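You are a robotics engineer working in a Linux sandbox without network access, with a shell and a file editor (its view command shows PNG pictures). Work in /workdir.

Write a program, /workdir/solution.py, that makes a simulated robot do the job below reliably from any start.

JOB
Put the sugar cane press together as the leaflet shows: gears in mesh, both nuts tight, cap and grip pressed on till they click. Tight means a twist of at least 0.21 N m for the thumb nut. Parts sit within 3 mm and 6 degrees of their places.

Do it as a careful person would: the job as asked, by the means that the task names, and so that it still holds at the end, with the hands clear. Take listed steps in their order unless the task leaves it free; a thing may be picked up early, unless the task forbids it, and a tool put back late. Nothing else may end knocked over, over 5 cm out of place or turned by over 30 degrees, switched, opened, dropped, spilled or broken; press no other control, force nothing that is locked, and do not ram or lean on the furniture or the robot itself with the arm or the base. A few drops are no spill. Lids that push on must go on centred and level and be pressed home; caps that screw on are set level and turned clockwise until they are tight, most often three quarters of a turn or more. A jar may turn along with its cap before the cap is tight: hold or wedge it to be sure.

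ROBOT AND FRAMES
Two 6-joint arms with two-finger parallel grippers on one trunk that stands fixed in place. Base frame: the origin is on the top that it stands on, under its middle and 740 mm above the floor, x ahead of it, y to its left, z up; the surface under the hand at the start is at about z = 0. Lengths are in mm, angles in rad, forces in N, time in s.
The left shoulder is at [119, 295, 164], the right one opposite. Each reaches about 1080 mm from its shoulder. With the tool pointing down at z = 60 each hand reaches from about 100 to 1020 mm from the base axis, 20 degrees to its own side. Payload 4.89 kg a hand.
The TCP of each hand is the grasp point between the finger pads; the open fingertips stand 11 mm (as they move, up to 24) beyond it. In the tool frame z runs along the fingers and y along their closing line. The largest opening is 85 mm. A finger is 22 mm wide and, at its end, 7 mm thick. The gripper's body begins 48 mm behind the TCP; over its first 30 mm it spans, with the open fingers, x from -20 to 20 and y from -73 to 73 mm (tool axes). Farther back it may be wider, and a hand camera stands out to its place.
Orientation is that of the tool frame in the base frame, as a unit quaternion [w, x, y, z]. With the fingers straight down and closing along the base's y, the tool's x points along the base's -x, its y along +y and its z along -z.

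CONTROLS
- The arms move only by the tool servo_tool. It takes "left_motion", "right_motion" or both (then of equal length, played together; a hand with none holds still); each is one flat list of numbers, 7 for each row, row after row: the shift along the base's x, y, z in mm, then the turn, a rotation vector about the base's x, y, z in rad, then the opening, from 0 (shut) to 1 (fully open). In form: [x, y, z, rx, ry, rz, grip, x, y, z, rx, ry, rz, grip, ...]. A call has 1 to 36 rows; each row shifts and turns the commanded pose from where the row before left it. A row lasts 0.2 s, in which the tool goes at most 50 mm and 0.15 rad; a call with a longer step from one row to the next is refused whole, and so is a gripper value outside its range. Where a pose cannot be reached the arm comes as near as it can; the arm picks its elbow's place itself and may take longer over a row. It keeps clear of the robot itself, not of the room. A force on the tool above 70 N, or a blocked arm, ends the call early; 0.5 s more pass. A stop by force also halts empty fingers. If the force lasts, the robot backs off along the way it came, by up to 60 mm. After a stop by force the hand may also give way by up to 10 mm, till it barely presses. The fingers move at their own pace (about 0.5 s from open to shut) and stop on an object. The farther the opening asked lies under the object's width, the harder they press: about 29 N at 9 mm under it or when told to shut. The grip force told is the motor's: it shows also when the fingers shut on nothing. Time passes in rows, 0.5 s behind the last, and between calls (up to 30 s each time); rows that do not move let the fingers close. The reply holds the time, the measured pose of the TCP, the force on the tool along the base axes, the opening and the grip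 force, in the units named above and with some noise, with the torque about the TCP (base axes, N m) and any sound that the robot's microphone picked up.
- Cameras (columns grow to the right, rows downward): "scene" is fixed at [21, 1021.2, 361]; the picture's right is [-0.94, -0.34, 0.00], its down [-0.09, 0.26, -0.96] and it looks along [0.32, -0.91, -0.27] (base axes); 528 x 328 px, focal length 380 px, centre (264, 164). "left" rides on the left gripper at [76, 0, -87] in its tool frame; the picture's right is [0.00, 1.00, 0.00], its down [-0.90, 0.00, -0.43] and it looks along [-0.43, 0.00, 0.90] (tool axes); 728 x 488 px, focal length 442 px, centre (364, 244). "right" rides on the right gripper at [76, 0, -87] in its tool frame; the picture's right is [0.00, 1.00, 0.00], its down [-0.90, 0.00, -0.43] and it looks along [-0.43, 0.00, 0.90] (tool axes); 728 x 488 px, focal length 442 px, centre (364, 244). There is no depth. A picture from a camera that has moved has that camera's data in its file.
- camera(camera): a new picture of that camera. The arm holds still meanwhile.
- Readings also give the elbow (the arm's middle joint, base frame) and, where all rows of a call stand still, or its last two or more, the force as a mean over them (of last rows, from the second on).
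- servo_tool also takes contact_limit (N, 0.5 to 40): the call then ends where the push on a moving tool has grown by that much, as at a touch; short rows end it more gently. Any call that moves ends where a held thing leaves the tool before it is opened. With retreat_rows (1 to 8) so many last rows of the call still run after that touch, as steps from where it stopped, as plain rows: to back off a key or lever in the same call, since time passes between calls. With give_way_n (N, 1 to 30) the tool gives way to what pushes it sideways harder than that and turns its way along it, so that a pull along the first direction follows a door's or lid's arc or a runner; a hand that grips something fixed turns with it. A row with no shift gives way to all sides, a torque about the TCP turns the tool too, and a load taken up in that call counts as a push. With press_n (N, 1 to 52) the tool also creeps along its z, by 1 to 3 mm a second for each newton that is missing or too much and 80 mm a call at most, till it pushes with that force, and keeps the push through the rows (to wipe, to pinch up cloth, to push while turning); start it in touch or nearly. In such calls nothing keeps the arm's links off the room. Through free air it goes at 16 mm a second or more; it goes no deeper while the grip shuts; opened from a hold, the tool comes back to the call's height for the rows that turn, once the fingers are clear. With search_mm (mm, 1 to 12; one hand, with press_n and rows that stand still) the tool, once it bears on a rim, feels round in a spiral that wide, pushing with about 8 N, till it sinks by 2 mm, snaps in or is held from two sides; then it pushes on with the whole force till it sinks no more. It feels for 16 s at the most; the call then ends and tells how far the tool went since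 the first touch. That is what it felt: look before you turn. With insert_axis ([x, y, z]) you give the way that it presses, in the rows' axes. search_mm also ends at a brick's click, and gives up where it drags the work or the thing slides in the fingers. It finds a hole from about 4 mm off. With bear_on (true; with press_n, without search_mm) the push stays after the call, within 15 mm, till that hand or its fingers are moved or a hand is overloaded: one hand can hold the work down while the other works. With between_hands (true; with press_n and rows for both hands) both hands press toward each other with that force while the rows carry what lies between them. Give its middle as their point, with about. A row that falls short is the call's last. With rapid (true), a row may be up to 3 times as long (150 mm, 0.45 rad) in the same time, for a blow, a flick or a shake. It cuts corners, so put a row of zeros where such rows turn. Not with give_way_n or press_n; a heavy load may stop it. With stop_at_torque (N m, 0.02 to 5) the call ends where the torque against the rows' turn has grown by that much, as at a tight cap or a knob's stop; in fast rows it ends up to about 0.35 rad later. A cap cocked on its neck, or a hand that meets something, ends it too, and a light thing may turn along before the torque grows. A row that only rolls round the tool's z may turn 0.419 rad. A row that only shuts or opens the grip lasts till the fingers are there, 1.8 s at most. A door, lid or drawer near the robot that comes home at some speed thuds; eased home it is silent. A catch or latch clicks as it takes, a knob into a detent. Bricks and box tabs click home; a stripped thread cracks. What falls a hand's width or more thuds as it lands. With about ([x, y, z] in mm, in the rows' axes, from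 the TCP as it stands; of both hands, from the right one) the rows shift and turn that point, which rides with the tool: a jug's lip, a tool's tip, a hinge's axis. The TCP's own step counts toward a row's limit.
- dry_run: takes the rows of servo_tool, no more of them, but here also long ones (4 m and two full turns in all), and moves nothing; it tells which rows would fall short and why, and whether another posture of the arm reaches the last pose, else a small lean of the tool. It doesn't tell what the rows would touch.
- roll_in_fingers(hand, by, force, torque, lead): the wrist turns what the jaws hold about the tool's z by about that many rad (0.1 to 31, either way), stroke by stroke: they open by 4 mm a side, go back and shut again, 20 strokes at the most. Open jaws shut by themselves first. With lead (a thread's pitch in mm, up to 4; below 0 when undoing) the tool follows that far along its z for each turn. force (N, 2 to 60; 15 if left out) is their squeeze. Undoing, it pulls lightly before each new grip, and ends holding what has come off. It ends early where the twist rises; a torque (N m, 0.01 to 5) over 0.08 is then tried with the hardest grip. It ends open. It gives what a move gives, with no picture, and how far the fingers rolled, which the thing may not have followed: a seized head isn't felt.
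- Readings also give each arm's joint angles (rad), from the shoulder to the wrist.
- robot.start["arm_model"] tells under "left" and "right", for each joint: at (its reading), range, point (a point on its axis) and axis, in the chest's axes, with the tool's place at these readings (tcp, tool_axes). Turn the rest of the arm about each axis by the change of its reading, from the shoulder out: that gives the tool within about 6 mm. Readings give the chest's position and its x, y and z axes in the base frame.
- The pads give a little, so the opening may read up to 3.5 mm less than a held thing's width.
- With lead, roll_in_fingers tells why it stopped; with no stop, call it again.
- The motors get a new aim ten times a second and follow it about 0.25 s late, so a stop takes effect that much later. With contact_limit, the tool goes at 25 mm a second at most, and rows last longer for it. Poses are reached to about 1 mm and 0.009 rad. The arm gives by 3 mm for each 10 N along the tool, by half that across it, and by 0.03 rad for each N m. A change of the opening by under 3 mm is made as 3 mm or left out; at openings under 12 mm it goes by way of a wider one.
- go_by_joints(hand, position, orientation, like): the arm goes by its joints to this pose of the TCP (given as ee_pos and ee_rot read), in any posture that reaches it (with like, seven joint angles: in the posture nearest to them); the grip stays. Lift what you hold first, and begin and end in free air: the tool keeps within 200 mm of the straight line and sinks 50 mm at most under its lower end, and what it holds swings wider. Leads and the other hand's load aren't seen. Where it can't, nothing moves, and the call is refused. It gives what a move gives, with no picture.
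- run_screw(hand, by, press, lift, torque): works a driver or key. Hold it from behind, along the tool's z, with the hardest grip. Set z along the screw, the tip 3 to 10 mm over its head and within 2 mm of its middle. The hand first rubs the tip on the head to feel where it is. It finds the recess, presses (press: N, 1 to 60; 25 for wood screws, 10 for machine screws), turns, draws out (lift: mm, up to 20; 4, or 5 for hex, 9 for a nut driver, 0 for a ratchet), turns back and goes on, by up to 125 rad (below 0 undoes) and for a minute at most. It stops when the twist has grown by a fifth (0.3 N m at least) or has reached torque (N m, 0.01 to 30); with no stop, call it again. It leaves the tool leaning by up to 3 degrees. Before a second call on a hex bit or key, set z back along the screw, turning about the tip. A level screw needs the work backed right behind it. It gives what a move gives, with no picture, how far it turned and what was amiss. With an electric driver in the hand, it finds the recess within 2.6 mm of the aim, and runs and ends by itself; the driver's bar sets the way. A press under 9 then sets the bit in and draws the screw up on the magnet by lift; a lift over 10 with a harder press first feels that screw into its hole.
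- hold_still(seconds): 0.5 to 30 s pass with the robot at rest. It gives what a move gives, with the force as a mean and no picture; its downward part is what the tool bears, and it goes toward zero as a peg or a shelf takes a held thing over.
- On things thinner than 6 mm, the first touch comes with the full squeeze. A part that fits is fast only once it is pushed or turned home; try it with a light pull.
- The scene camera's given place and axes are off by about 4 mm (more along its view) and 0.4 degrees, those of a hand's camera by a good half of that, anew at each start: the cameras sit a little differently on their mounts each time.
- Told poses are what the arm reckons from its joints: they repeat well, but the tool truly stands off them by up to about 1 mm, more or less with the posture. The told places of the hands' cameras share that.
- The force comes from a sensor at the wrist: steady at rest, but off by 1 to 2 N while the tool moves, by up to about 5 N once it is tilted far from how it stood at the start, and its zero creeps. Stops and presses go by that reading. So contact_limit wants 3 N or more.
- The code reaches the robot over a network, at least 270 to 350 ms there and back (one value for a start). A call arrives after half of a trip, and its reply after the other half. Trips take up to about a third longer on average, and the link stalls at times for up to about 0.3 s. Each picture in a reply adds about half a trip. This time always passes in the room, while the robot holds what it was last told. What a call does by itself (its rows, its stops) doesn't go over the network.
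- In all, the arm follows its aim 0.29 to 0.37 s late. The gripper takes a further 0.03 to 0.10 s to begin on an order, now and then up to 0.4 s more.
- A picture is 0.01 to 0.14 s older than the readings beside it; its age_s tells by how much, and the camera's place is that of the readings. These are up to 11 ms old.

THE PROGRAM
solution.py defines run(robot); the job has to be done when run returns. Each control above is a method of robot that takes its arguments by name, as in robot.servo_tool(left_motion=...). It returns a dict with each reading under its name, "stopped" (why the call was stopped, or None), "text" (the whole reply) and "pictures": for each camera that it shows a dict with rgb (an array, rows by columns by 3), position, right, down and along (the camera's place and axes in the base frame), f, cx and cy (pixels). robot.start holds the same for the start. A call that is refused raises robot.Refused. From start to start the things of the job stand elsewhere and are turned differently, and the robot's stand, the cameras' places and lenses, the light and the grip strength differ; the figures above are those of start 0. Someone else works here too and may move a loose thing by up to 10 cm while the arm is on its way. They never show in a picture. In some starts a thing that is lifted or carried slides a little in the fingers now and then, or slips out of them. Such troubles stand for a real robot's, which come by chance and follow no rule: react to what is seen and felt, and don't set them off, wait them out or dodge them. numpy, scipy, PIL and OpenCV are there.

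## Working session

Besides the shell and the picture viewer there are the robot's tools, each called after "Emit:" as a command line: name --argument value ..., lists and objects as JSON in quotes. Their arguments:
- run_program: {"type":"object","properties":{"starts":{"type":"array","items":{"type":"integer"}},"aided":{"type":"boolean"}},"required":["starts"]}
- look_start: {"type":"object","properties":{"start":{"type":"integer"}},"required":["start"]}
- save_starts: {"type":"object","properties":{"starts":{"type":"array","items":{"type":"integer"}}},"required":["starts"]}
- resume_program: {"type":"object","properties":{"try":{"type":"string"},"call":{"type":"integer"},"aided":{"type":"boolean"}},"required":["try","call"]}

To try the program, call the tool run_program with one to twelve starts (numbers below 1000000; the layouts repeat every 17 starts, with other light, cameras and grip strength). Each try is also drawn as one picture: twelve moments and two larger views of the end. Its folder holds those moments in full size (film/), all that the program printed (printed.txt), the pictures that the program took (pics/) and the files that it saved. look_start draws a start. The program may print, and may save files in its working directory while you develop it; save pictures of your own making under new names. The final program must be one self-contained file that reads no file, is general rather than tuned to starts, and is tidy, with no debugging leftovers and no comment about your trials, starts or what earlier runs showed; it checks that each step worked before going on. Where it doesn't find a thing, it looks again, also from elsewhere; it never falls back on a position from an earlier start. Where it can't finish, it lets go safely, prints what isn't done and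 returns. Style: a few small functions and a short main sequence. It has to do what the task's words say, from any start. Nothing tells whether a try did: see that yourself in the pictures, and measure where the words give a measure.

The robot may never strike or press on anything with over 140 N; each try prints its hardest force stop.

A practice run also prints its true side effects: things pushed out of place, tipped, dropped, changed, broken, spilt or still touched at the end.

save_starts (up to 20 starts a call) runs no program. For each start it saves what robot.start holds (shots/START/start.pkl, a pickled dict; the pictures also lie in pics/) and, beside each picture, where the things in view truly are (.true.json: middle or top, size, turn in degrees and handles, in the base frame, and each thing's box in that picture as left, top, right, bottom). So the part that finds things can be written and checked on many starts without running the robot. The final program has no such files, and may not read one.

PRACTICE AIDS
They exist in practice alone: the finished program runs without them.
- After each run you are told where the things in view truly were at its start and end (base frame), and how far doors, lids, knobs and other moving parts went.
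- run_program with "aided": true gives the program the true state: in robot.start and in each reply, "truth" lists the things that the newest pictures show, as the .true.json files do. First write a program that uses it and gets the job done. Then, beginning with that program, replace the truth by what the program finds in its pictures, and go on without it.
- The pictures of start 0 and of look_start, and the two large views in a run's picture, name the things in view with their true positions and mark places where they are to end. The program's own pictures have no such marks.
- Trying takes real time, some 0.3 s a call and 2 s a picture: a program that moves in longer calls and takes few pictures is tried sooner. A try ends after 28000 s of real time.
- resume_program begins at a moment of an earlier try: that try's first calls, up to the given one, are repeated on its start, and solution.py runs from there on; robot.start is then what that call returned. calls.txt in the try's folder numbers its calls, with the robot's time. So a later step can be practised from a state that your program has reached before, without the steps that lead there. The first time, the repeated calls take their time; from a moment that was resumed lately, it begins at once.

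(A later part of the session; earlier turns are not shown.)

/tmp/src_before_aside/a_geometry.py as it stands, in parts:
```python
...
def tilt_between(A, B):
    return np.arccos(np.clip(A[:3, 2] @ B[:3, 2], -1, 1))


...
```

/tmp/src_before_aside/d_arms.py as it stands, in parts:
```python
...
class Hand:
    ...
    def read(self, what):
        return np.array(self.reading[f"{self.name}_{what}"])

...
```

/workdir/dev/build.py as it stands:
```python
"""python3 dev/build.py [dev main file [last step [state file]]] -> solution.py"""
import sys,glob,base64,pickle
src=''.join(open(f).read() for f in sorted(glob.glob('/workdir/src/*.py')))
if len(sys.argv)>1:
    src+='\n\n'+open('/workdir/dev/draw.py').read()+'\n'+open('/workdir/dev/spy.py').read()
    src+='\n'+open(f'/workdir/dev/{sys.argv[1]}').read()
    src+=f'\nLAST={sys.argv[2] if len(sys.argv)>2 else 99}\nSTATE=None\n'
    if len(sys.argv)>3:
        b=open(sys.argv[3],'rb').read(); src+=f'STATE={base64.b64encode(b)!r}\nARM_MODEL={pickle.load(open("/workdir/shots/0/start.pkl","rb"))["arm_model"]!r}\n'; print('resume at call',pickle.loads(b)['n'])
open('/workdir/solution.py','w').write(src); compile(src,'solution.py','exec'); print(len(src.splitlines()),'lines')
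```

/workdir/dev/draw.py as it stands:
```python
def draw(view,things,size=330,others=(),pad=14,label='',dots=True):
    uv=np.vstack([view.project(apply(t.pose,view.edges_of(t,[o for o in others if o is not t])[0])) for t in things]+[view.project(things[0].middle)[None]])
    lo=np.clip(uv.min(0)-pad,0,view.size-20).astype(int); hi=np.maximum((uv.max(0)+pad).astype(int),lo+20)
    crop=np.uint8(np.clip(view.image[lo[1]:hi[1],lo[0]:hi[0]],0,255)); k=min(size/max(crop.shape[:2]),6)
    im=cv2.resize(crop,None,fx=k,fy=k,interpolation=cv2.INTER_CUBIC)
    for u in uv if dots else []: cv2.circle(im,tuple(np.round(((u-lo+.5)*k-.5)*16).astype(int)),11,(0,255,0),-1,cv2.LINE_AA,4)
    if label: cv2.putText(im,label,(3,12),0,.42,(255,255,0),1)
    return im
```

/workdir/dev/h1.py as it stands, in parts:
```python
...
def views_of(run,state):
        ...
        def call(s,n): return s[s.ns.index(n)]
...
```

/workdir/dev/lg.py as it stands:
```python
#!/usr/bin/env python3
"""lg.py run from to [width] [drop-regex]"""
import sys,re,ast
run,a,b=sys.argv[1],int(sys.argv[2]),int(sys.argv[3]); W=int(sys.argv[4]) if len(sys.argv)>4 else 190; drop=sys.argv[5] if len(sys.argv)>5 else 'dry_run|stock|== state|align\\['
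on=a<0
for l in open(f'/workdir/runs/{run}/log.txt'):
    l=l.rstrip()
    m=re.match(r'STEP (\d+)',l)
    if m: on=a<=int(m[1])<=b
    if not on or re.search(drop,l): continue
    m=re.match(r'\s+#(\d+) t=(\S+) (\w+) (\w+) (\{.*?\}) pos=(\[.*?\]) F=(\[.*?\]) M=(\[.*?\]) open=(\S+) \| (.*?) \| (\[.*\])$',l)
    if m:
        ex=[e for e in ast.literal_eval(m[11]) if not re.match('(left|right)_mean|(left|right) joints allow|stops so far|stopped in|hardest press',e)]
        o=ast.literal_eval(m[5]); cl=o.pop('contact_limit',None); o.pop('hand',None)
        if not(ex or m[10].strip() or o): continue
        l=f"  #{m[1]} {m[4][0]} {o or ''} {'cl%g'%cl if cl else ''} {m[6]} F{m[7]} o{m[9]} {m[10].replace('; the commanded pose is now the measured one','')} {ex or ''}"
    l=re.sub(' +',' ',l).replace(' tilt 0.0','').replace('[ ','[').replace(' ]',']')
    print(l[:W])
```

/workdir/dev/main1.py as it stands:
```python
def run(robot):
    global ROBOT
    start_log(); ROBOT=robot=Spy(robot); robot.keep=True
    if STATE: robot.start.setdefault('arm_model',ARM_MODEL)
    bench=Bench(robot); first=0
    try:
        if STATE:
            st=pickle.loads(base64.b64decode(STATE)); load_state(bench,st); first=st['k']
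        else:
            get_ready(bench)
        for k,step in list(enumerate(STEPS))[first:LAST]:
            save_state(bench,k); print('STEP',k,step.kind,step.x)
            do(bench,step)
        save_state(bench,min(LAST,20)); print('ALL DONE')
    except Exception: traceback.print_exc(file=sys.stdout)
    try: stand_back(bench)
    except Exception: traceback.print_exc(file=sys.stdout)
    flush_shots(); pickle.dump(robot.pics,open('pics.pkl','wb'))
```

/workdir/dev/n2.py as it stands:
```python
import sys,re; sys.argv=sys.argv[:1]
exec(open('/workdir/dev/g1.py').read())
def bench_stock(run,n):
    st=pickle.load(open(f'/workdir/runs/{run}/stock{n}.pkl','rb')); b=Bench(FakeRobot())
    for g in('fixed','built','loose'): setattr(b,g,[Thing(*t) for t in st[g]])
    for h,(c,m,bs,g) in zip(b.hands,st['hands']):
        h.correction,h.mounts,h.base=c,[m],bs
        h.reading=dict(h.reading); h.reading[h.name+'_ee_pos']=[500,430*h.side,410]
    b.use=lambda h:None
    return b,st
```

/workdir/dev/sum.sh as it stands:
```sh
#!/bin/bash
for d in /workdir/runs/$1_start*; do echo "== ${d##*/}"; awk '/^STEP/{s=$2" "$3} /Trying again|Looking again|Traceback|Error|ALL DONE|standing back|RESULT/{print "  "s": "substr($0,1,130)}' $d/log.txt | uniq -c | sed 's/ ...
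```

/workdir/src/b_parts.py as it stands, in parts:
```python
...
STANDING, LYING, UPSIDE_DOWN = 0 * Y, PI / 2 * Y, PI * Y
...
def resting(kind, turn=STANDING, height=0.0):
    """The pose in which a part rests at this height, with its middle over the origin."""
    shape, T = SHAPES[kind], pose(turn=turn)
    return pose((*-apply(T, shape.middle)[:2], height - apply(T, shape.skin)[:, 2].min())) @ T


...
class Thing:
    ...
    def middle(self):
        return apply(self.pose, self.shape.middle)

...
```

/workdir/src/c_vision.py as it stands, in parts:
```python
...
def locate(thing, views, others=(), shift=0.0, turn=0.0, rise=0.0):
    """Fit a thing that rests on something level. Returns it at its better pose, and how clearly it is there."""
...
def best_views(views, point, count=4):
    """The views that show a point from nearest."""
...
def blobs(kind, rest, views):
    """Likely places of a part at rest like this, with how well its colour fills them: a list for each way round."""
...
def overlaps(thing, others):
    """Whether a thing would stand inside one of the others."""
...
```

```bash
cd /workdir && cat > /tmp/t1.py <<'E'
exec(open('/workdir/dev/n2.py').read())
run,n='033_start11',487
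b,st=bench_stock(run,n); hs,V,_=views_of(run,f'stock{n}'); vs=[V.call(k) for k in st['ns']]
print(st['ns'])
known=[t for t in b.things if t.kind!='spacer']
d=lambda t:f'{t.kind}{t.middle.round()}t{np.degrees(tilt_between(t.pose,np.eye(4))):.0f}'
print([d(t) for t in known])
for places in blobs('spacer',resting('spacer',LYING,0),vs):
    for g,f in places[:14]:
        near=best_views(vs,g.middle); fit=locate(g,near,known,5,.15,1.5) if near else (g,0)
        print(d(g),round(f,2),overlaps(g,known),d(fit[0]),round(fit[1],2),[v.n if hasattr(v,'n') else None for v in near])
for k,v in zip(st['ns'],vs):
    p=np.array([503,205,10.]); 
    if best_views([v],p):
        fit=locate(Thing('spacer',[t for t in st['old'] if t[0]=='spacer'][-1][1]),[v],known,30,.15,0); print(k,d(fit[0]),round(fit[1],2))
E
python3 /tmp/t1.py 2>&1 | tail -50
```

```text
[439, 442, 445, 448, 451, 454, 457, 460, 466, 469, 472, 475, 478, 481, 484, 487, 349, 352, 355, 358, 420, 423, 426, 429, 432, 435]
['post[  0.   0. 114.]t0', 'post[ 60. 420. 114.]t0', 'post[  60. -420.  114.]t0', 'brink[  -0. -748.   15.]t0', 'brink[  0. 848.  15.]t0', 'brink[-230.    0.   15.]t0', 'leaflet[812.  48. 150.]t0', 'base[330.  50.  72.]t0', 'plate[ 505. -248.    5.]t0', 'holder[449. 369.  10.]t0', 'rack[326. 357.   8.]t0', 'pan[ 405. -254.    7.]t0', 'crank[  87. -170.   20.]t0', 'side roller[229. 131.  58.]t0', 'side roller[563. 456.  58.]t0', 'drive roller[589. 360.  67.]t0', 'gear[141. 163.   7.]t0', 'gear[218. 440.   7.]t0', 'gear[417. 200.   7.]t0', 'washer[325. 393.  18.]t0', 'washer[329. 443.  18.]t0', 'grip[ 576. -485.   31.]t0', 'bushing[ 180. -210.    7.]t0', 'bushing[ 411. -105.    7.]t0', 'bushing[485. 122.   7.]t0', 'cap[232. -51.   8.]t0', 'nut[446.   4.   7.]t0', 'nut[501. -10.   7.]t0']
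spacer[114. 704.  10.]t90 0.57 True spacer[114. 704.  10.]t90 0 []
spacer[-34. 702.  10.]t90 0.56 True spacer[-34. 702.  10.]t90 0 []
spacer[ 440. -300.   10.]t90 0.55 True spacer[ 437. -299.   10.]t90 0.26 [466, 487, 484, 469]
spacer[ -54. -542.   10.]t90 0.55 True spacer[ -59. -547.   10.]t90 0.0 [472]
spacer[ 446. -212.   10.]t90 0.54 True spacer[ 443. -213.   10.]t90 0.26 [484, 481, 466, 487]
spacer[ 564. -118.   10.]t90 0.51 True spacer[ 564. -116.   10.]t90 0.49 [484, 481, 457, 487]
spacer[ 442. -256.   10.]t90 0.5 True spacer[ 440. -258.   10.]t90 0.22 [466, 484, 481, 487]
spacer[ 404. -206.   10.]t90 0.49 True spacer[ 407. -210.   10.]t90 0.4 [481, 484, 466, 478]
spacer[ 398. -298.   10.]t90 0.48 True spacer[ 399. -297.   10.]t90 0.32 [466, 469, 487, 484]
spacer[500. 196.  10.]t90 0.48 False spacer[499. 196.  10.]t90 0.34 [423, 352, 429, 349]
spacer[ 618. -638.   10.]t90 0.47 True spacer[ 619. -640.   10.]t90 0.27 [487]
spacer[820. 468.  10.]t90 0.47 True spacer[815. 463.  10.]t90 0.0 [423, 460]
spacer[566. 108.  10.]t90 0.46 True spacer[567. 104.  10.]t90 0.37 [429, 352, 435, 358]
spacer[836. 650.  10.]t90 0.46 True spacer[836. 650.  10.]t90 0 []
spacer[114. 704.  10.]t90 0.57 True spacer[114. 704.  10.]t90 0 []
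spacer[-34. 702.  10.]t90 0.56 True spacer[-34. 702.  10.]t90 0 []
spacer[ 440. -300.   10.]t90 0.55 True spacer[ 437. -299.   10.]t90 0.29 [466, 487, 484, 469]
spacer[ -54. -542.   10.]t90 0.55 True spacer[ -59. -547.   10.]t90 0.0 [472]
spacer[ 446. -212.   10.]t90 0.54 True spacer[ 443. -213.   10.]t90 0.25 [484, 481, 466, 487]
spacer[ 564. -118.   10.]t90 0.51 True spacer[ 564. -116.   10.]t90 0.49 [484, 481, 457, 487]
spacer[ 442. -256.   10.]t90 0.5 True spacer[ 440. -258.   10.]t90 0.2 [466, 484, 481, 487]
spacer[ 404. -206.   10.]t90 0.49 True spacer[ 407. -210.   10.]t90 0.38 [481, 484, 466, 478]
spacer[ 398. -298.   10.]t90 0.48 True spacer[ 399. -297.   10.]t90 0.32 [466, 469, 487, 484]
spacer[500. 196.  10.]t90 0.48 False spacer[499. 196.  10.]t90 0.34 [423, 352, 429, 349]
spacer[ 618. -638.   10.]t90 0.47 True spacer[ 621. -639.   10.]t90 0.27 [487]
spacer[820. 468.  10.]t90 0.47 True spacer[815. 463.  10.]t90 0.0 [423, 460]
spacer[566. 108.  10.]t90 0.46 True spacer[567. 104.  10.]t90 0.37 [429, 352, 435, 358]
spacer[836. 650.  10.]t90 0.46 True spacer[836. 650.  10.]t90 0 []
439 spacer[325. 273.  53.]t0 0.66
442 spacer[324. 273.  53.]t0 0.58
451 spacer[324. 273.  53.]t0 0.63
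454 spacer[324. 272.  53.]t0 0.71
457 spacer[324. 273.  53.]t0 0.49
460 spacer[325. 273.  53.]t0 0.5
481 spacer[323. 273.  53.]t0 0.54
484 spacer[294. 243.  53.]t0 0.0
349 spacer[329. 288.  53.]t0 0.0
352 spacer[294. 243.  53.]t0 0.0
355 spacer[294. 243.  53.]t0 0.0
358 spacer[323. 272.  53.]t0 0.58
423 spacer[294. 243.  53.]t0 0.0
426 spacer[324. 291.  53.]t0 0.0
429 spacer[294. 243.  53.]t0 0.0
432 spacer[294. 243.  53.]t0 0.0
435 spacer[323. 272.  53.]t0 0.57
```

```bash
cd /workdir && grep -l -i "crack" runs/03[23]_*/log.txt | wc -l; grep -h -o "heard=[a-zA-Z ,']*" runs/03[23]_*/log.txt | sort | uniq -c; cat runs/033_start46/printed.txt | head
python3 dev/build.py main1.py 99
```

```text
0
     24 heard=snap'
      3 heard=thud', 'stopped in row 
1844 lines
```

Emit:
run_program --starts '[32,33,34,37,39,40,41,43]' --aided false

```text
start 32: the program ran to its end; ended at 2207 s after 1133 calls; force stops 0; side effects: none; picture: runs/034_start32/film.png
truly, at the start (base frame, mm): juice pan middle [362.0, -377.0, 8.0], turned 88.0 degrees; side roller middle [574.0, 253.0, 58.0], turned -179.0 degrees; drive roller middle [575.0, 376.0, 67.0], turned -177.0 degrees; side roller middle [139.0, 170.0, 58.0], turned -160.0 degrees; spacer tube middle [400.0, 241.0, 52.0], turned -99.0 degrees; spacer tube middle [390.0, 181.0, 52.0], turned -99.0 degrees; top plate middle [578.0, -452.0, 5.0], turned 77.0 degrees; bronze bushing middle [444.0, -236.0, 7.0], turned 178.0 degrees; gear wheel middle [450.0, 462.0, 7.0], turned -74.0 degrees; bronze bushing middle [174.0, -342.0, 7.0], turned 170.0 degrees; gear wheel middle [297.0, 443.0, 7.0], turned -166.0 degrees; bronze bushing middle [261.0, -109.0, 7.0], turned -35.0 degrees; gear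 wheel middle [512.0, 5.0, 7.0], turned 178.0 degrees; press crank middle [285.0, -525.0, 20.0], turned 163.0 degrees; thumb nut middle [267.0, 65.0, 7.0], turned -59.0 degrees; thumb nut middle [486.0, -87.0, 7.0], turned -138.0 degrees
truly, at the end (base frame, mm): juice pan middle [364.0, -50.0, 38.0], turned -90.0 degrees; side roller middle [380.0, -2.0, 90.0], turned 164.0 degrees; drive roller middle [380.0, -50.0, 99.0], turned 150.0 degrees; side roller middle [380.0, -98.0, 90.0], turned 166.0 degrees; spacer tube middle [380.0, -168.0, 74.0], turned -145.0 degrees; spacer tube middle [380.0, 67.0, 74.0], turned -70.0 degrees; top plate middle [380.0, -50.0, 124.0], turned -90.0 degrees; gear wheel middle [380.0, -2.0, 140.0], turned -135.0 degrees; gear wheel middle [380.0, -49.0, 140.0], turned 91.0 degrees; gear wheel middle [380.0, -97.0, 140.0], turned 166.0 degrees; press crank middle [379.0, -101.0, 168.0], turned -90.0 degrees; thumb nut middle [380.0, 68.0, 138.0], turned 141.0 degrees; thumb nut middle [380.0, -168.0, 138.0], turned -51.0 degrees; crank grip middle [379.0, -155.0, 188.0], turned -106.0 degrees; shaft cap middle [380.0, -50.0, 166.0], turned 56.0 degrees; roller holder middle [500.0, 270.0, 10.0], turned -90.0 degrees

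start 33: the program ran to its end; ended at 2081 s after 1023 calls; force stops 0; side effects: none; picture: runs/034_start33/film.png
truly, at the start (base frame, mm): juice pan middle [428.0, -314.0, 8.0], turned -84.0 degrees; side roller middle [635.0, 315.0, 58.0], turned -11.0 degrees; drive roller middle [499.0, 103.0, 67.0], turned -104.0 degrees; side roller middle [228.0, 153.0, 58.0], turned 111.0 degrees; spacer tube middle [395.0, 367.0, 52.0], turned -94.0 degrees; spacer tube middle [391.0, 308.0, 52.0], turned -94.0 degrees; top plate middle [536.0, -237.0, 5.0], turned -95.0 degrees; bronze bushing middle [223.0, -169.0, 7.0], turned 43.0 degrees; gear wheel middle [277.0, 518.0, 7.0], turned 173.0 degrees; bronze bushing middle [478.0, -29.0, 7.0], turned -9.0 degrees; gear wheel middle [216.0, 232.0, 7.0], turned -163.0 degrees; bronze bushing middle [293.0, 16.0, 7.0], turned -13.0 degrees; gear wheel middle [215.0, 322.0, 7.0], turned 41.0 degrees; press crank middle [218.0, -284.0, 20.0], turned 85.0 degrees; thumb nut middle [290.0, -158.0, 7.0], turned 63.0 degrees; thumb nut middle [477.0, 29.0, 7.0], turned 87.0 degrees
truly, at the end (base frame, mm): juice pan middle [364.0, 50.0, 38.0], turned -90.0 degrees; side roller middle [380.0, 2.0, 90.0], turned -76.0 degrees; drive roller middle [380.0, 50.0, 99.0], turned -149.0 degrees; side roller middle [380.0, 98.0, 90.0], turned 106.0 degrees; spacer tube middle [380.0, -68.0, 74.0], turned -153.0 degrees; spacer tube middle [380.0, 168.0, 74.0], turned 168.0 degrees; washer middle [380.0, 168.0, 130.0], turned -136.0 degrees; top plate middle [380.0, 50.0, 124.0], turned 90.0 degrees; gear wheel middle [380.0, 98.0, 140.0], turned 165.0 degrees; gear wheel middle [380.0, 2.0, 140.0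], turned 165.0 degrees; gear wheel middle [380.0, 51.0, 140.0], turned -29.0 degrees; press crank middle [381.0, -1.0, 168.0], turned -89.0 degrees; thumb nut middle [380.0, 168.0, 138.0], turned 1.0 degrees; thumb nut middle [380.0, -68.0, 138.0], turned 139.0 degrees; crank grip middle [383.0, -55.0, 188.0], turned 74.0 degrees; shaft cap middle [380.0, 50.0, 166.0], turned 161.0 degrees

start 34: the program ran to its end; ended at 2010 s after 1042 calls; force stops 0; side effects: none; picture: runs/034_start34/film.png
truly, at the start (base frame, mm): juice pan middle [396.0, -205.0, 8.0], turned -117.0 degrees; side roller middle [638.0, 455.0, 23.0], turned 90.0 degrees; drive roller middle [437.0, 554.0, 67.0], turned -92.0 degrees; side roller middle [523.0, 553.0, 58.0], turned 20.0 degrees; spacer tube middle [405.0, 324.0, 52.0], turned -102.0 degrees; spacer tube middle [392.0, 266.0, 52.0], turned -102.0 degrees; top plate middle [564.0, -138.0, 5.0], turned -86.0 degrees; bronze bushing middle [470.0, 68.0, 7.0], turned 144.0 degrees; gear wheel middle [226.0, 527.0, 7.0], turned 0.0 degrees; bronze bushing middle [305.0, 155.0, 7.0], turned 64.0 degrees; gear wheel middle [181.0, 387.0, 7.0], turned 120.0 degrees; gear wheel middle [242.0, 143.0, 7.0], turned 91.0 degrees; press crank middle [199.0, -195.0, 20.0], turned 115.0 degrees; thumb nut middle [276.0, 456.0, 7.0], turned -33.0 degrees; thumb nut middle [562.0, 192.0, 7.0], turned -62.0 degrees; crank grip middle [392.0, -405.0, 13.0], turned -45.0 degrees
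truly, at the end (base frame, mm): juice pan middle [364.0, 50.0, 38.0], turned -90.0 degrees; side roller middle [380.0, 2.0, 90.0], turned -138.0 degrees; drive roller middle [380.0, 50.0, 99.0], turned 152.0 degrees; side roller middle [380.0, 98.0, 90.0], turned -16.0 degrees; spacer tube middle [380.0, -68.0, 74.0], turned -149.0 degrees; washer middle [380.0, -68.0, 130.0], turned -160.0 degrees; spacer tube middle [380.0, 168.0, 74.0], turned 168.0 degrees; top plate middle [380.0, 50.0, 124.0], turned -90.0 degrees; gear wheel middle [380.0, 2.0, 140.0], turned -77.0 degrees; gear wheel middle [380.0, 51.0, 140.0], turned 31.0 degrees; gear wheel middle [380.0, 98.0, 140.0], turned 45.0 degrees; press crank middle [381.0, -1.0, 168.0], turned -89.0 degrees; thumb nut middle [380.0, -68.0, 138.0], turned 172.0 degrees; thumb nut middle [380.0, 168.0, 138.0], turned -146.0 degrees; crank grip middle [383.0, -55.0, 188.0], turned -178.0 degrees; shaft cap middle [380.0, 50.0, 166.0], turned -124.0 degrees

start 37: the program ran to its end; ended at 5792 s after 3287 calls; force stops 0; side effects: cp tube0 on the floor; picture: runs/034_start37/film.png
truly, at the start (base frame, mm): juice pan middle [368.0, -462.0, 8.0], turned -92.0 degrees; side roller middle [554.0, -74.0, 58.0], turned 123.0 degrees; drive roller middle [584.0, 135.0, 67.0], turned 161.0 degrees; side roller middle [269.0, 172.0, 58.0], turned -29.0 degrees; spacer tube middle [400.0, 163.0, 52.0], turned -85.0 degrees; washer middle [391.0, 273.0, 18.0], turned -85.0 degrees; spacer tube middle [405.0, 103.0, 52.0], turned -85.0 degrees; washer middle [395.0, 223.0, 18.0], turned -85.0 degrees; top plate middle [540.0, -436.0, 5.0], turned -100.0 degrees; bronze bushing middle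 [238.0, -63.0, 7.0], turned -167.0 degrees; gear wheel middle [134.0, 298.0, 7.0], turned 67.0 degrees; bronze bushing middle [563.0, -256.0, 7.0], turned -162.0 degrees; gear wheel middle [308.0, 55.0, 7.0], turned 68.0 degrees; bronze bushing middle [443.0, -154.0, 7.0], turned -56.0 degrees; gear wheel middle [164.0, -109.0, 7.0], turned 105.0 degrees; press crank middle [180.0, -563.0, 20.0], turned 60.0 degrees
truly, at the end (base frame, mm): juice pan middle [363.0, -150.0, 38.0], turned -90.0 degrees; side roller middle [380.0, -102.0, 90.0], turned 138.0 degrees; drive roller middle [380.0, -150.0, 99.0], turned 132.0 degrees; side roller middle [380.0, -198.0, 90.0], turned -89.0 degrees; washer middle [389.0, 272.0, 18.0], turned -85.0 degrees; spacer tube middle [380.0, -32.0, 74.0], turned -71.0 degrees; washer middle [393.0, 223.0, 18.0], turned -85.0 degrees; top plate middle [540.0, -436.0, 5.0], turned -100.0 degrees; bronze bushing middle [238.0, -63.0, 7.0], turned -167.0 degrees; gear wheel middle [134.0, 298.0, 7.0], turned 67.0 degrees; bronze bushing middle [563.0, -256.0, 7.0], turned -162.0 degrees; gear wheel middle [308.0, 55.0, 7.0], turned 68.0 degrees; bronze bushing middle [443.0, -154.0, 7.0], turned -56.0 degrees; gear wheel middle [164.0, -109.0, 7.0], turned 105.0 degrees; press crank middle [180.0, -563.0, 20.0], turned 60.0 degrees; thumb nut middle [286.0, -277.0, 7.0], turned 3.0 degrees

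start 39: the program ran to its end; ended at 2256 s after 1185 calls; force stops 0; side effects: none; picture: runs/034_start39/film.png
truly, at the start (base frame, mm): juice pan middle [329.0, -405.0, 8.0], turned -79.0 degrees; side roller middle [268.0, 274.0, 58.0], turned -87.0 degrees; drive roller middle [579.0, 253.0, 67.0], turned 62.0 degrees; side roller middle [545.0, -19.0, 58.0], turned 150.0 degrees; spacer tube middle [363.0, 180.0, 52.0], turned -101.0 degrees; washer middle [384.0, 288.0, 18.0], turned -101.0 degrees; spacer tube middle [351.0, 121.0, 52.0], turned -101.0 degrees; washer middle [375.0, 239.0, 18.0], turned -101.0 degrees; top plate middle [582.0, -509.0, 5.0], turned 61.0 degrees; bronze bushing middle [448.0, -71.0, 7.0], turned -113.0 degrees; gear wheel middle [235.0, 365.0, 7.0], turned 159.0 degrees; bronze bushing middle [306.0, 38.0, 7.0], turned -99.0 degrees; bronze bushing middle [555.0, -225.0, 7.0], turned 20.0 degrees; gear wheel middle [611.0, 155.0, 7.0], turned 137.0 degrees; press crank middle [292.0, -207.0, 20.0], turned 83.0 degrees; thumb nut middle [235.0, -101.0, 7.0], turned -169.0 degrees
truly, at the end (base frame, mm): juice pan middle [364.0, -100.0, 38.0], turned -90.0 degrees; side roller middle [380.0, -148.0, 90.0], turned -136.0 degrees; drive roller middle [380.0, -100.0, 99.0], turned 31.0 degrees; side roller middle [380.0, -52.0, 90.0], turned 164.0 degrees; spacer tube middle [380.0, -218.0, 74.0], turned -131.0 degrees; spacer tube middle [380.0, 18.0, 74.0], turned -72.0 degrees; washer middle [380.0, 18.0, 130.0], turned -116.0 degrees; top plate middle [380.0, -101.0, 124.0], turned 90.0 degrees; gear wheel middle [380.0, -100.0, 140.0], turned 30.0 degrees; gear wheel middle [380.0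, -148.0, 140.0], turned 44.0 degrees; gear wheel middle [380.0, -51.0, 140.0], turned 105.0 degrees; press crank middle [381.0, -152.0, 168.0], turned -89.0 degrees; thumb nut middle [380.0, 18.0, 138.0], turned 161.0 degrees; crank grip middle [382.0, -205.0, 188.0], turned 163.0 degrees; shaft cap middle [380.0, -100.0, 166.0], turned -64.0 degrees

start 40: the program ran to its end; ended at 2835 s after 1346 calls; force stops 0; side effects: none; picture: runs/034_start40/film.png
truly, at the start (base frame, mm): juice pan middle [388.0, -390.0, 8.0], turned -84.0 degrees; side roller middle [528.0, -76.0, 58.0], turned -87.0 degrees; drive roller middle [579.0, 313.0, 67.0], turned 100.0 degrees; side roller middle [539.0, 6.0, 58.0], turned -19.0 degrees; spacer tube middle [390.0, 239.0, 52.0], turned -96.0 degrees; washer middle [401.0, 348.0, 18.0], turned -96.0 degrees; spacer tube middle [384.0, 179.0, 52.0], turned -96.0 degrees; washer middle [396.0, 299.0, 18.0], turned -96.0 degrees; top plate middle [578.0, -412.0, 5.0], turned 62.0 degrees; bronze bushing middle [272.0, 28.0, 7.0], turned 151.0 degrees; gear wheel middle [276.0, 443.0, 7.0], turned 51.0 degrees; bronze bushing middle [266.0, -467.0, 7.0], turned -8.0 degrees; gear wheel middle [287.0, 329.0, 7.0], turned 176.0 degrees; bronze bushing middle [163.0, -29.0, 7.0], turned -163.0 degrees; gear wheel middle [298.0, 100.0, 7.0], turned 86.0 degrees; press crank middle [270.0, -60.0, 20.0], turned 20.0 degrees
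truly, at the end (base frame, mm): juice pan middle [363.0, -50.0, 38.0], turned -90.0 degrees; side roller middle [380.0, -2.0, 90.0], turned -72.0 degrees; drive roller middle [380.0, -50.0, 99.0], turned 32.0 degrees; side roller middle [380.0, -98.0, 90.0], turned -76.0 degrees; spacer tube middle [380.0, -168.0, 74.0], turned -125.0 degrees; washer middle [380.0, 68.0, 130.0], turned -128.0 degrees; top plate middle [380.0, -50.0, 124.0], turned 90.0 degrees; gear wheel middle [380.0, -50.0, 140.0], turned -29.0 degrees; gear wheel middle [380.0, -98.0, 140.0], turned 106.0 degrees; gear wheel middle [380.0, -2.0, 140.0], turned -132.0 degrees; press crank middle [382.0, -101.0, 168.0], turned -88.0 degrees; thumb nut middle [380.0, -168.0, 138.0], turned 69.0 degrees; thumb nut middle [380.0, 68.0, 138.0], turned 179.0 degrees; crank grip middle [383.0, -155.0, 188.0], turned 51.0 degrees; shaft cap middle [380.0, -50.0, 166.0], turned -21.0 degrees; roller holder middle [500.0, 270.0, 10.0], turned -90.0 degrees

start 41: the program ran to its end; ended at 2826 s after 1407 calls; force stops 0; side effects: none; picture: runs/034_start41/film.png
truly, at the start (base frame, mm): juice pan middle [413.0, -364.0, 8.0], turned -84.0 degrees; side roller middle [701.0, 268.0, 58.0], turned -55.0 degrees; drive roller middle [155.0, 62.0, 67.0], turned -51.0 degrees; side roller middle [601.0, 307.0, 58.0], turned -116.0 degrees; spacer tube middle [403.0, 239.0, 52.0], turned -77.0 degrees; washer middle [377.0, 346.0, 18.0], turned -77.0 degrees; spacer tube middle [417.0, 181.0, 52.0], turned -77.0 degrees; washer middle [389.0, 297.0, 18.0], turned -77.0 degrees; top plate middle [526.0, -332.0, 5.0], turned -87.0 degrees; bronze bushing middle [545.0,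 -5.0, 7.0], turned 150.0 degrees; gear wheel middle [434.0, 487.0, 7.0], turned -35.0 degrees; bronze bushing middle [212.0, -149.0, 7.0], turned -66.0 degrees; gear wheel middle [229.0, 344.0, 7.0], turned -49.0 degrees; bronze bushing middle [501.0, -160.0, 7.0], turned 178.0 degrees; gear wheel middle [493.0, 96.0, 7.0], turned 171.0 degrees; press crank middle [270.0, -51.0, 20.0], turned 129.0 degrees
truly, at the end (base frame, mm): juice pan middle [364.0, -50.0, 38.0], turned -90.0 degrees; side roller middle [380.0, -98.0, 90.0], turned 164.0 degrees; drive roller middle [380.0, -50.0, 99.0], turned -30.0 degrees; side roller middle [380.0, -2.0, 90.0], turned -136.0 degrees; washer middle [380.0, 68.0, 130.0], turned -122.0 degrees; spacer tube middle [381.0, 68.0, 74.0], turned -78.0 degrees; top plate middle [380.0, -50.0, 124.0], turned 90.0 degrees; gear wheel middle [380.0, -98.0, 140.0], turned -15.0 degrees; gear wheel middle [380.0, -49.0, 140.0], turned -149.0 degrees; gear wheel middle [380.0, -2.0, 140.0], turned 165.0 degrees; press crank middle [381.0, -101.0, 168.0], turned -89.0 degrees; thumb nut middle [380.0, 68.0, 138.0], turned 26.0 degrees; crank grip middle [382.0, -155.0, 188.0], turned 52.0 degrees; shaft cap middle [380.0, -49.0, 166.0], turned -130.0 degrees; roller holder middle [500.0, 270.0, 10.0], turned -90.0 degrees; parts board middle [397.0, 264.0, 13.0], turned -77.0 degrees

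start 43: the program ran to its end; ended at 2387 s after 1237 calls; force stops 0; side effects: none; picture: runs/034_start43/film.png
truly, at the start (base frame, mm): juice pan middle [352.0, -270.0, 8.0], turned -87.0 degrees; side roller middle [272.0, 528.0, 58.0], turned -97.0 degrees; drive roller middle [439.0, 157.0, 67.0], turned -94.0 degrees; side roller middle [485.0, 315.0, 58.0], turned 109.0 degrees; spacer tube middle [311.0, 297.0, 52.0], turned -88.0 degrees; washer middle [306.0, 407.0, 18.0], turned -88.0 degrees; spacer tube middle [313.0, 237.0, 52.0], turned -88.0 degrees; washer middle [308.0, 357.0, 18.0], turned -88.0 degrees; top plate middle [448.0, -232.0, 5.0], turned 88.0 degrees; bronze bushing middle [191.0, 143.0, 7.0], turned -119.0 degrees; gear wheel middle [219.0, 423.0, 7.0], turned -10.0 degrees; bronze bushing middle [119.0, -108.0, 7.0], turned -1.0 degrees; gear wheel middle [176.0, 293.0, 7.0], turned 167.0 degrees; bronze bushing middle [131.0, 93.0, 7.0], turned 26.0 degrees; gear wheel middle [405.0, 57.0, 7.0], turned -173.0 degrees; thumb nut middle [357.0, -35.0, 7.0], turned -32.0 degrees
truly, at the end (base frame, mm): juice pan middle [264.0, 1.0, 38.0], turned -90.0 degrees; side roller middle [280.0, -48.0, 90.0], turned 164.0 degrees; drive roller middle [280.0, 0.0, 99.0], turned -149.0 degrees; side roller middle [280.0, 48.0, 90.0], turned 45.0 degrees; spacer tube middle [280.0, 119.0, 74.0], turned 160.0 degrees; top plate middle [280.0, 0.0, 124.0], turned 90.0 degrees; gear wheel middle [280.0, -48.0, 140.0], turned -75.0 degrees; gear wheel middle [280.0, 1.0, 140.0], turned 90.0 degrees; gear wheel middle [280.0, 48.0, 140.0], turned 105.0 degrees; press crank middle [279.0, -51.0, 168.0], turned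 -90.0 degrees; thumb nut middle [280.0, 118.0, 138.0], turned -160.0 degrees; thumb nut middle [280.0, -118.0, 138.0], turned -80.0 degrees; crank grip middle [279.0, -105.0, 188.0], turned -164.0 degrees; shaft cap middle [280.0, 0.0, 166.0], turned -50.0 degrees; roller holder middle [400.0, 320.0, 10.0], turned -90.0 degrees
```

```bash
cd /workdir && dev/sum.sh 034 | cut -c1-150
```

```text
== 034_start32
  8 bushing: Trying again: the bushing has slipped out of the fingers.
  9 bushing: Trying again: the bushing had to be tipped over.
  19 grip: ALL DONE
== 034_start33
  1 side: Trying again: the side roller has slipped out of the fingers.
  6 plate: Trying again: the plate has slipped out of the fingers.
  19 grip: ALL DONE
== 034_start34
  19 grip: ALL DONE
== 034_start37
  0 pan: Trying again: the pan does not lie as it seemed to.
  5 spacer: Trying again: the spacer has slipped out of the fingers.
      5   5 spacer: Trying again: there was no room to take the spacer.
  5 spacer: Trying again: the spacer does not sit right in the fingers.
  5 spacer: Trying again: the spacer does not lie as it seemed to.
  5 spacer: Trying again: the spacer has slipped out of the fingers.
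  5 spacer: Trying again: the spacer does not lie as it seemed to.
      2   5 spacer: Trying again: the spacer has slipped out of the fingers.
  5 spacer: Trying again: the spacer is hard to get at.
  5 spacer: Trying again: the spacer has slipped out of the fingers.
      5   5 spacer: Trying again: the spacer is hard to get at.
  5 spacer: Trying again: the spacer has slipped out of the fingers.
  5 spacer: Trying again: the spacer is hard to get at.
  5 spacer: Trying again: the spacer has slipped out of the fingers.
  5 spacer: Trying again: the spacer is hard to get at.
  5 spacer: Trying again: the spacer has slipped out of the fingers.
      2   5 spacer: Trying again: the spacer does not lie as it seemed to.
  5 spacer: Traceback (most recent call last):
== 034_start39
  4 spacer: Trying again: the spacer does not lie as it seemed to.
  19 grip: ALL DONE
== 034_start40
  12 nut: Trying again: the nut did not run down tight.
  13 nut: Trying again: the nut does not lie as it seemed to.
  13 nut: Trying again: the nut did not run down tight.
  13 nut: Trying again: the nut does not lie as it seemed to.
  13 nut: Trying again: there was no room to take the nut.
  16 gear: Trying again: the gear has slipped out of the fingers.
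  19 grip: ALL DONE
== 034_start41
  12 nut: Trying again: the nut does not lie as it seemed to.
      2   13 nut: Trying again: the nut has slipped out of the fingers.
  15 gear: Trying again: the gear has slipped out of the fingers.
  17 crank: Trying again: the crank has slipped out of the fingers.
  19 grip: ALL DONE
== 034_start43
  4 spacer: Trying again: the spacer has slipped out of the fingers.
  12 nut: Trying again: the nut has slipped out of the fingers.
  19 grip: Trying again: the grip has slipped out of the fingers.
  19 grip: ALL DONE
```

```bash
cd /workdir && dev/lg.py 034_start37 5 5 200 'dry_run|== state|align\[|truth set|plan: none \[\]' | head -90
```

```text
STEP 5 spacer 118.0
 #346 plan right spacer mid [400.29 162.72 52.5] yaw 0.0 from [674.76 1.04 94.33 0. -0. 0.06] room [25. 25. inf] to [379.7 -267.76 116.33] [-0. -0. 1.37] room [13.02 13.03 inf] 211cpu
 #354 examine spacer mid [401.3 163.8 54.04] yaw 0.0 moved [1.01 1.08 1.54] 0deg clear 0.59
 #364 r [400.6, 163.7, 241.7] F[0.8, -0.7, 0.6] o0.0 stopped in row 6 (right hand): the held thing left the tool 
Trying again: the spacer has slipped out of the fingers.
 #430 take_stock spacer 20 views 30s
 new spacer mid [450.23 125.48 9.97] yaw 102.4 tilt 90.0
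 plan: none ['spacer mid [450.23 125.48 9.97] yaw 102.4 tilt 90.0'] 244cpu
 plan: none ['spacer mid [450.23 125.48 9.97] yaw 102.4 tilt 90.0'] 245cpu
 plan: none ['spacer mid [450.23 125.48 9.97] yaw 102.4 tilt 90.0'] 267cpu
 plan: none ['spacer mid [450.23 125.48 9.97] yaw 102.4 tilt 90.0'] 269cpu
 #435 r cl3 [449.8, 125.1, 43.8] F[1.1, -0.5, 1.8] o0.0 touch 
Trying again: there was no room to take the spacer.
 #505 take_stock spacer 20 views 35s
 new spacer mid [447.64 146.01 9.97] yaw -77.3 tilt 90.0
 gone spacer mid [444.87 149.9 9.97] yaw 102.4 tilt 90.0
 plan: none ['spacer mid [447.64 146.01 9.97] yaw -77.3 tilt 90.0'] 309cpu
 plan: none ['spacer mid [447.64 146.01 9.97] yaw -77.3 tilt 90.0'] 311cpu
 plan: none ['spacer mid [447.64 146.01 9.97] yaw -77.3 tilt 90.0'] 338cpu
 plan: none ['spacer mid [447.64 146.01 9.97] yaw -77.3 tilt 90.0'] 341cpu
 #510 r cl3 [448.6, 146.1, 43.1] F[1.0, -0.3, 1.7] o0.0 touch 
Trying again: there was no room to take the spacer.
 #580 take_stock spacer 20 views 34s
 plan: none ['spacer mid [447.92 167.02 9.97] yaw -77.8 tilt 90.0'] 382cpu
 plan: none ['spacer mid [447.92 167.02 9.97] yaw -77.8 tilt 90.0'] 384cpu
 plan: none ['spacer mid [447.92 167.02 9.97] yaw -77.8 tilt 90.0'] 414cpu
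 plan: none ['spacer mid [447.92 167.02 9.97] yaw -77.8 tilt 90.0'] 416cpu
 #585 r cl3 [448.7, 166.9, 43.0] F[2.6, 0.1, 0.6] o0.0 touch 
Trying again: there was no room to take the spacer.
 #655 take_stock spacer 20 views 39s
 plan: none ['spacer mid [447.88 190.87 9.97] yaw -78.0 tilt 90.0'] 461cpu
 plan: none ['spacer mid [447.88 190.87 9.97] yaw -78.0 tilt 90.0'] 463cpu
 plan: none ['spacer mid [447.88 190.87 9.97] yaw -78.0 tilt 90.0'] 486cpu
 plan: none ['spacer mid [447.88 190.87 9.97] yaw -78.0 tilt 90.0'] 488cpu
 #662 l cl3 [449.1, 191.0, 42.8] F[-0.1, 0.3, 0.2] o0.0 touch 
Trying again: there was no room to take the spacer.
 #730 take_stock spacer 20 views 42s
 new spacer mid [448.28 214.47 9.97] yaw 103.4 tilt 90.0
 gone spacer mid [442.68 215.33 9.97] yaw -78.0 tilt 90.0
 plan: none ['spacer mid [448.28 214.47 9.97] yaw 103.4 tilt 90.0'] 536cpu
 plan: none ['spacer mid [448.28 214.47 9.97] yaw 103.4 tilt 90.0'] 539cpu
 plan: none ['spacer mid [448.28 214.47 9.97] yaw 103.4 tilt 90.0'] 578cpu
 plan: none ['spacer mid [448.28 214.47 9.97] yaw 103.4 tilt 90.0'] 580cpu
 #737 l cl3 [451.2, 211.9, 43.0] F[0.1, 0.5, 0.3] o0.0 touch 
Trying again: there was no room to take the spacer.
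 #805 take_stock spacer 20 views 37s
 new spacer mid [437.81 237.05 9.97] yaw 102.0 tilt 90.0
 gone spacer mid [442.49 238.79 9.97] yaw 103.4 tilt 90.0
 plan: none ['spacer mid [437.81 237.05 9.97] yaw 102.0 tilt 90.0'] 624cpu
 #810 plan left spacer mid [437.81 237.05 9.97] yaw 102.0 tilt 90.0 from [403.02 -0.05 32.69 -0.09 -0.54 1.66] room [1.94 17.58 inf] to [278.66 156.52 77.17] [-0.85 -0.19 0.01] room [25. 25. inf] 626c
 #818 examine spacer mid [437.56 237.06 9.97] yaw 101.8 tilt 90.0 moved [-0.25 0.01 0.] 0deg clear 0.59
Trying again: the spacer does not sit right in the fingers.
 #832 l cl4 [434.9, 270.0, 32.5] F[0.2, -0.1, 0.5] o19.1 touch 
 #832 let go spacer mid [446.89 241.81 46.11] yaw -69.0 tilt 149.1
 #898 take_stock spacer 20 views 35s
 new spacer mid [440.29 237.44 9.97] yaw 103.0 tilt 90.0
 gone spacer mid [446.7 241.35 43.23] yaw -69.1 tilt 148.9
 plan: none ['spacer mid [440.29 237.44 9.97] yaw 103.0 tilt 90.0'] 667cpu
 #903 plan left spacer mid [440.29 237.44 9.97] yaw 103.0 tilt 90.0 from [402.57 -0.05 32.69 -0.08 -0.54 -1.5] room [1.94 18.23 inf] to [552.1 382.35 77.17] [0.86 0.11 0.18] room [25. 25. inf] 669cpu
 #911 examine spacer mid [436.46 236.54 9.97] yaw 102.4 tilt 90.0 moved [-3.84 -0.9 0.] 1deg clear 0.62
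 #920 load moved [-6.05 -0. 5.67] 14.3deg
 #922 l cl4 [552.6, 382.1, 83.2] F[-1.8, 1.0, 3.5] o19.1 touch 
 #922 let go spacer mid [575.94 379.68 46.31] yaw -15.0 tilt 0.3
 #923 l [552.5, 382.0, 83.2] F[-2.2, 1.0, 2.7] o35.3 ['heard=thud']
 plan: none ['spacer mid [575. 380. 44.5] yaw -15.0'] 672cpu
 plan: none ['spacer mid [575. 380. 44.5] yaw -15.0'] 672cpu
 #927 plan left spacer mid [575. 380. 44.5] yaw -15.0 from [516.45 -0.08 86.33 0. 0. -0.08] room [25. 25. inf] to [455. 395. 86.33] [0. 0. -0.24] room [25. 25. inf] 674cpu
 #935 examine spacer mid [580.07 384.95 44.5] yaw -15.0 moved [5.07 4.95 0.] 0deg clear 0.20
Trying again: the spacer does not lie as it seemed to.
 #999 take_stock spacer 22 views 33s
 new spacer mid [611.45 400.12 9.97] yaw 19.2 tilt 90.0
 gone spacer mid [580.07 384.95 44.5] yaw -15.0
 #1004 plan left spacer mid [611.45 400.12 9.97] yaw 19.2 tilt 90.0 from [692.32 0.04 29.07 -0.48 -0.14 -0.09] room [3.42 25. 36.21] to [445.45 411.54 72.17] [-0.03 -0.87 2.34] room [25. 25. inf] 711c
 #1012 examine spacer mid [611.72 400.16 9.97] yaw 19.2 tilt 90.0 moved [0.27 0.04 0.] 0deg clear 0.56
 #1023 l cl4 [445.9, 411.7, 72.9] F[-1.8, -0.9, 3.1] o20.1 touch 
 #1023 let go spacer mid [455.64 395.18 44.37] yaw -60.0 tilt 0.3
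 plan: none ['spacer mid [455. 395. 44.5] yaw -60.0'] 714cpu
 plan: none ['spacer mid [455. 395. 44.5] yaw -60.0'] 715cpu
 #1028 plan left spacer mid [455. 395. 44.5] yaw -60.0 from [395.69 -0.06 86.33 0. 0. 0.02] room [25. 25. inf] to [575. 380. 86.33] [0. 0. 0.18] room [25. 25. inf] 716cpu
 #1036 examine spacer mid [456.64 394.93 44.5] yaw -60.0 moved [1.64 -0.07 0.] 0deg clear 0.57
 #1044 l cl4 [574.2, 380.3, 86.5] F[-1.3, -0.1, 1.1] o19.5 touch 
 #1044 let go spacer mid [574.51 380.35 44.4] yaw -74.9 tilt 0.2
 plan: none ['spacer mid [575. 380. 44.5] yaw -75.0'] 719cpu
 plan: none ['spacer mid [575. 380. 44.5] yaw -75.0'] 719cpu
 #1049 plan left spacer mid [575. 380. 44.5] yaw -75.0 from [516.45 -0.08 86.33 0. 0. -0.08] room [25. 25. inf] to [455. 395. 86.33] [0. 0. -0.24] room [25. 25. inf] 720cpu
 #1057 examine spacer mid [574.16 380.05 44.5] yaw -75.0 moved [-0.84 0.05 0.] 0deg clear 0.53
 #1066 l [533.8, 385.4, 255.4] F[-0.8, -0.3, 1.8] o0.0 stopped in row 8 (left hand): the held thing left the tool ['heard=thud']
Trying again: the spacer has slipped out of the fingers.
 #1130 take_stock spacer 20 views 20s
 new spacer mid [68.64 -525.02 125.82] yaw 89.9 tilt 90.0Traceback (most recent call last):
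  File "/workdir/dev/lg.py", line 18, in <module>
    print(l[:W])
    ~~~~~^^^^^^^
BrokenPipeError: [Errno 32] Broken pipe
```

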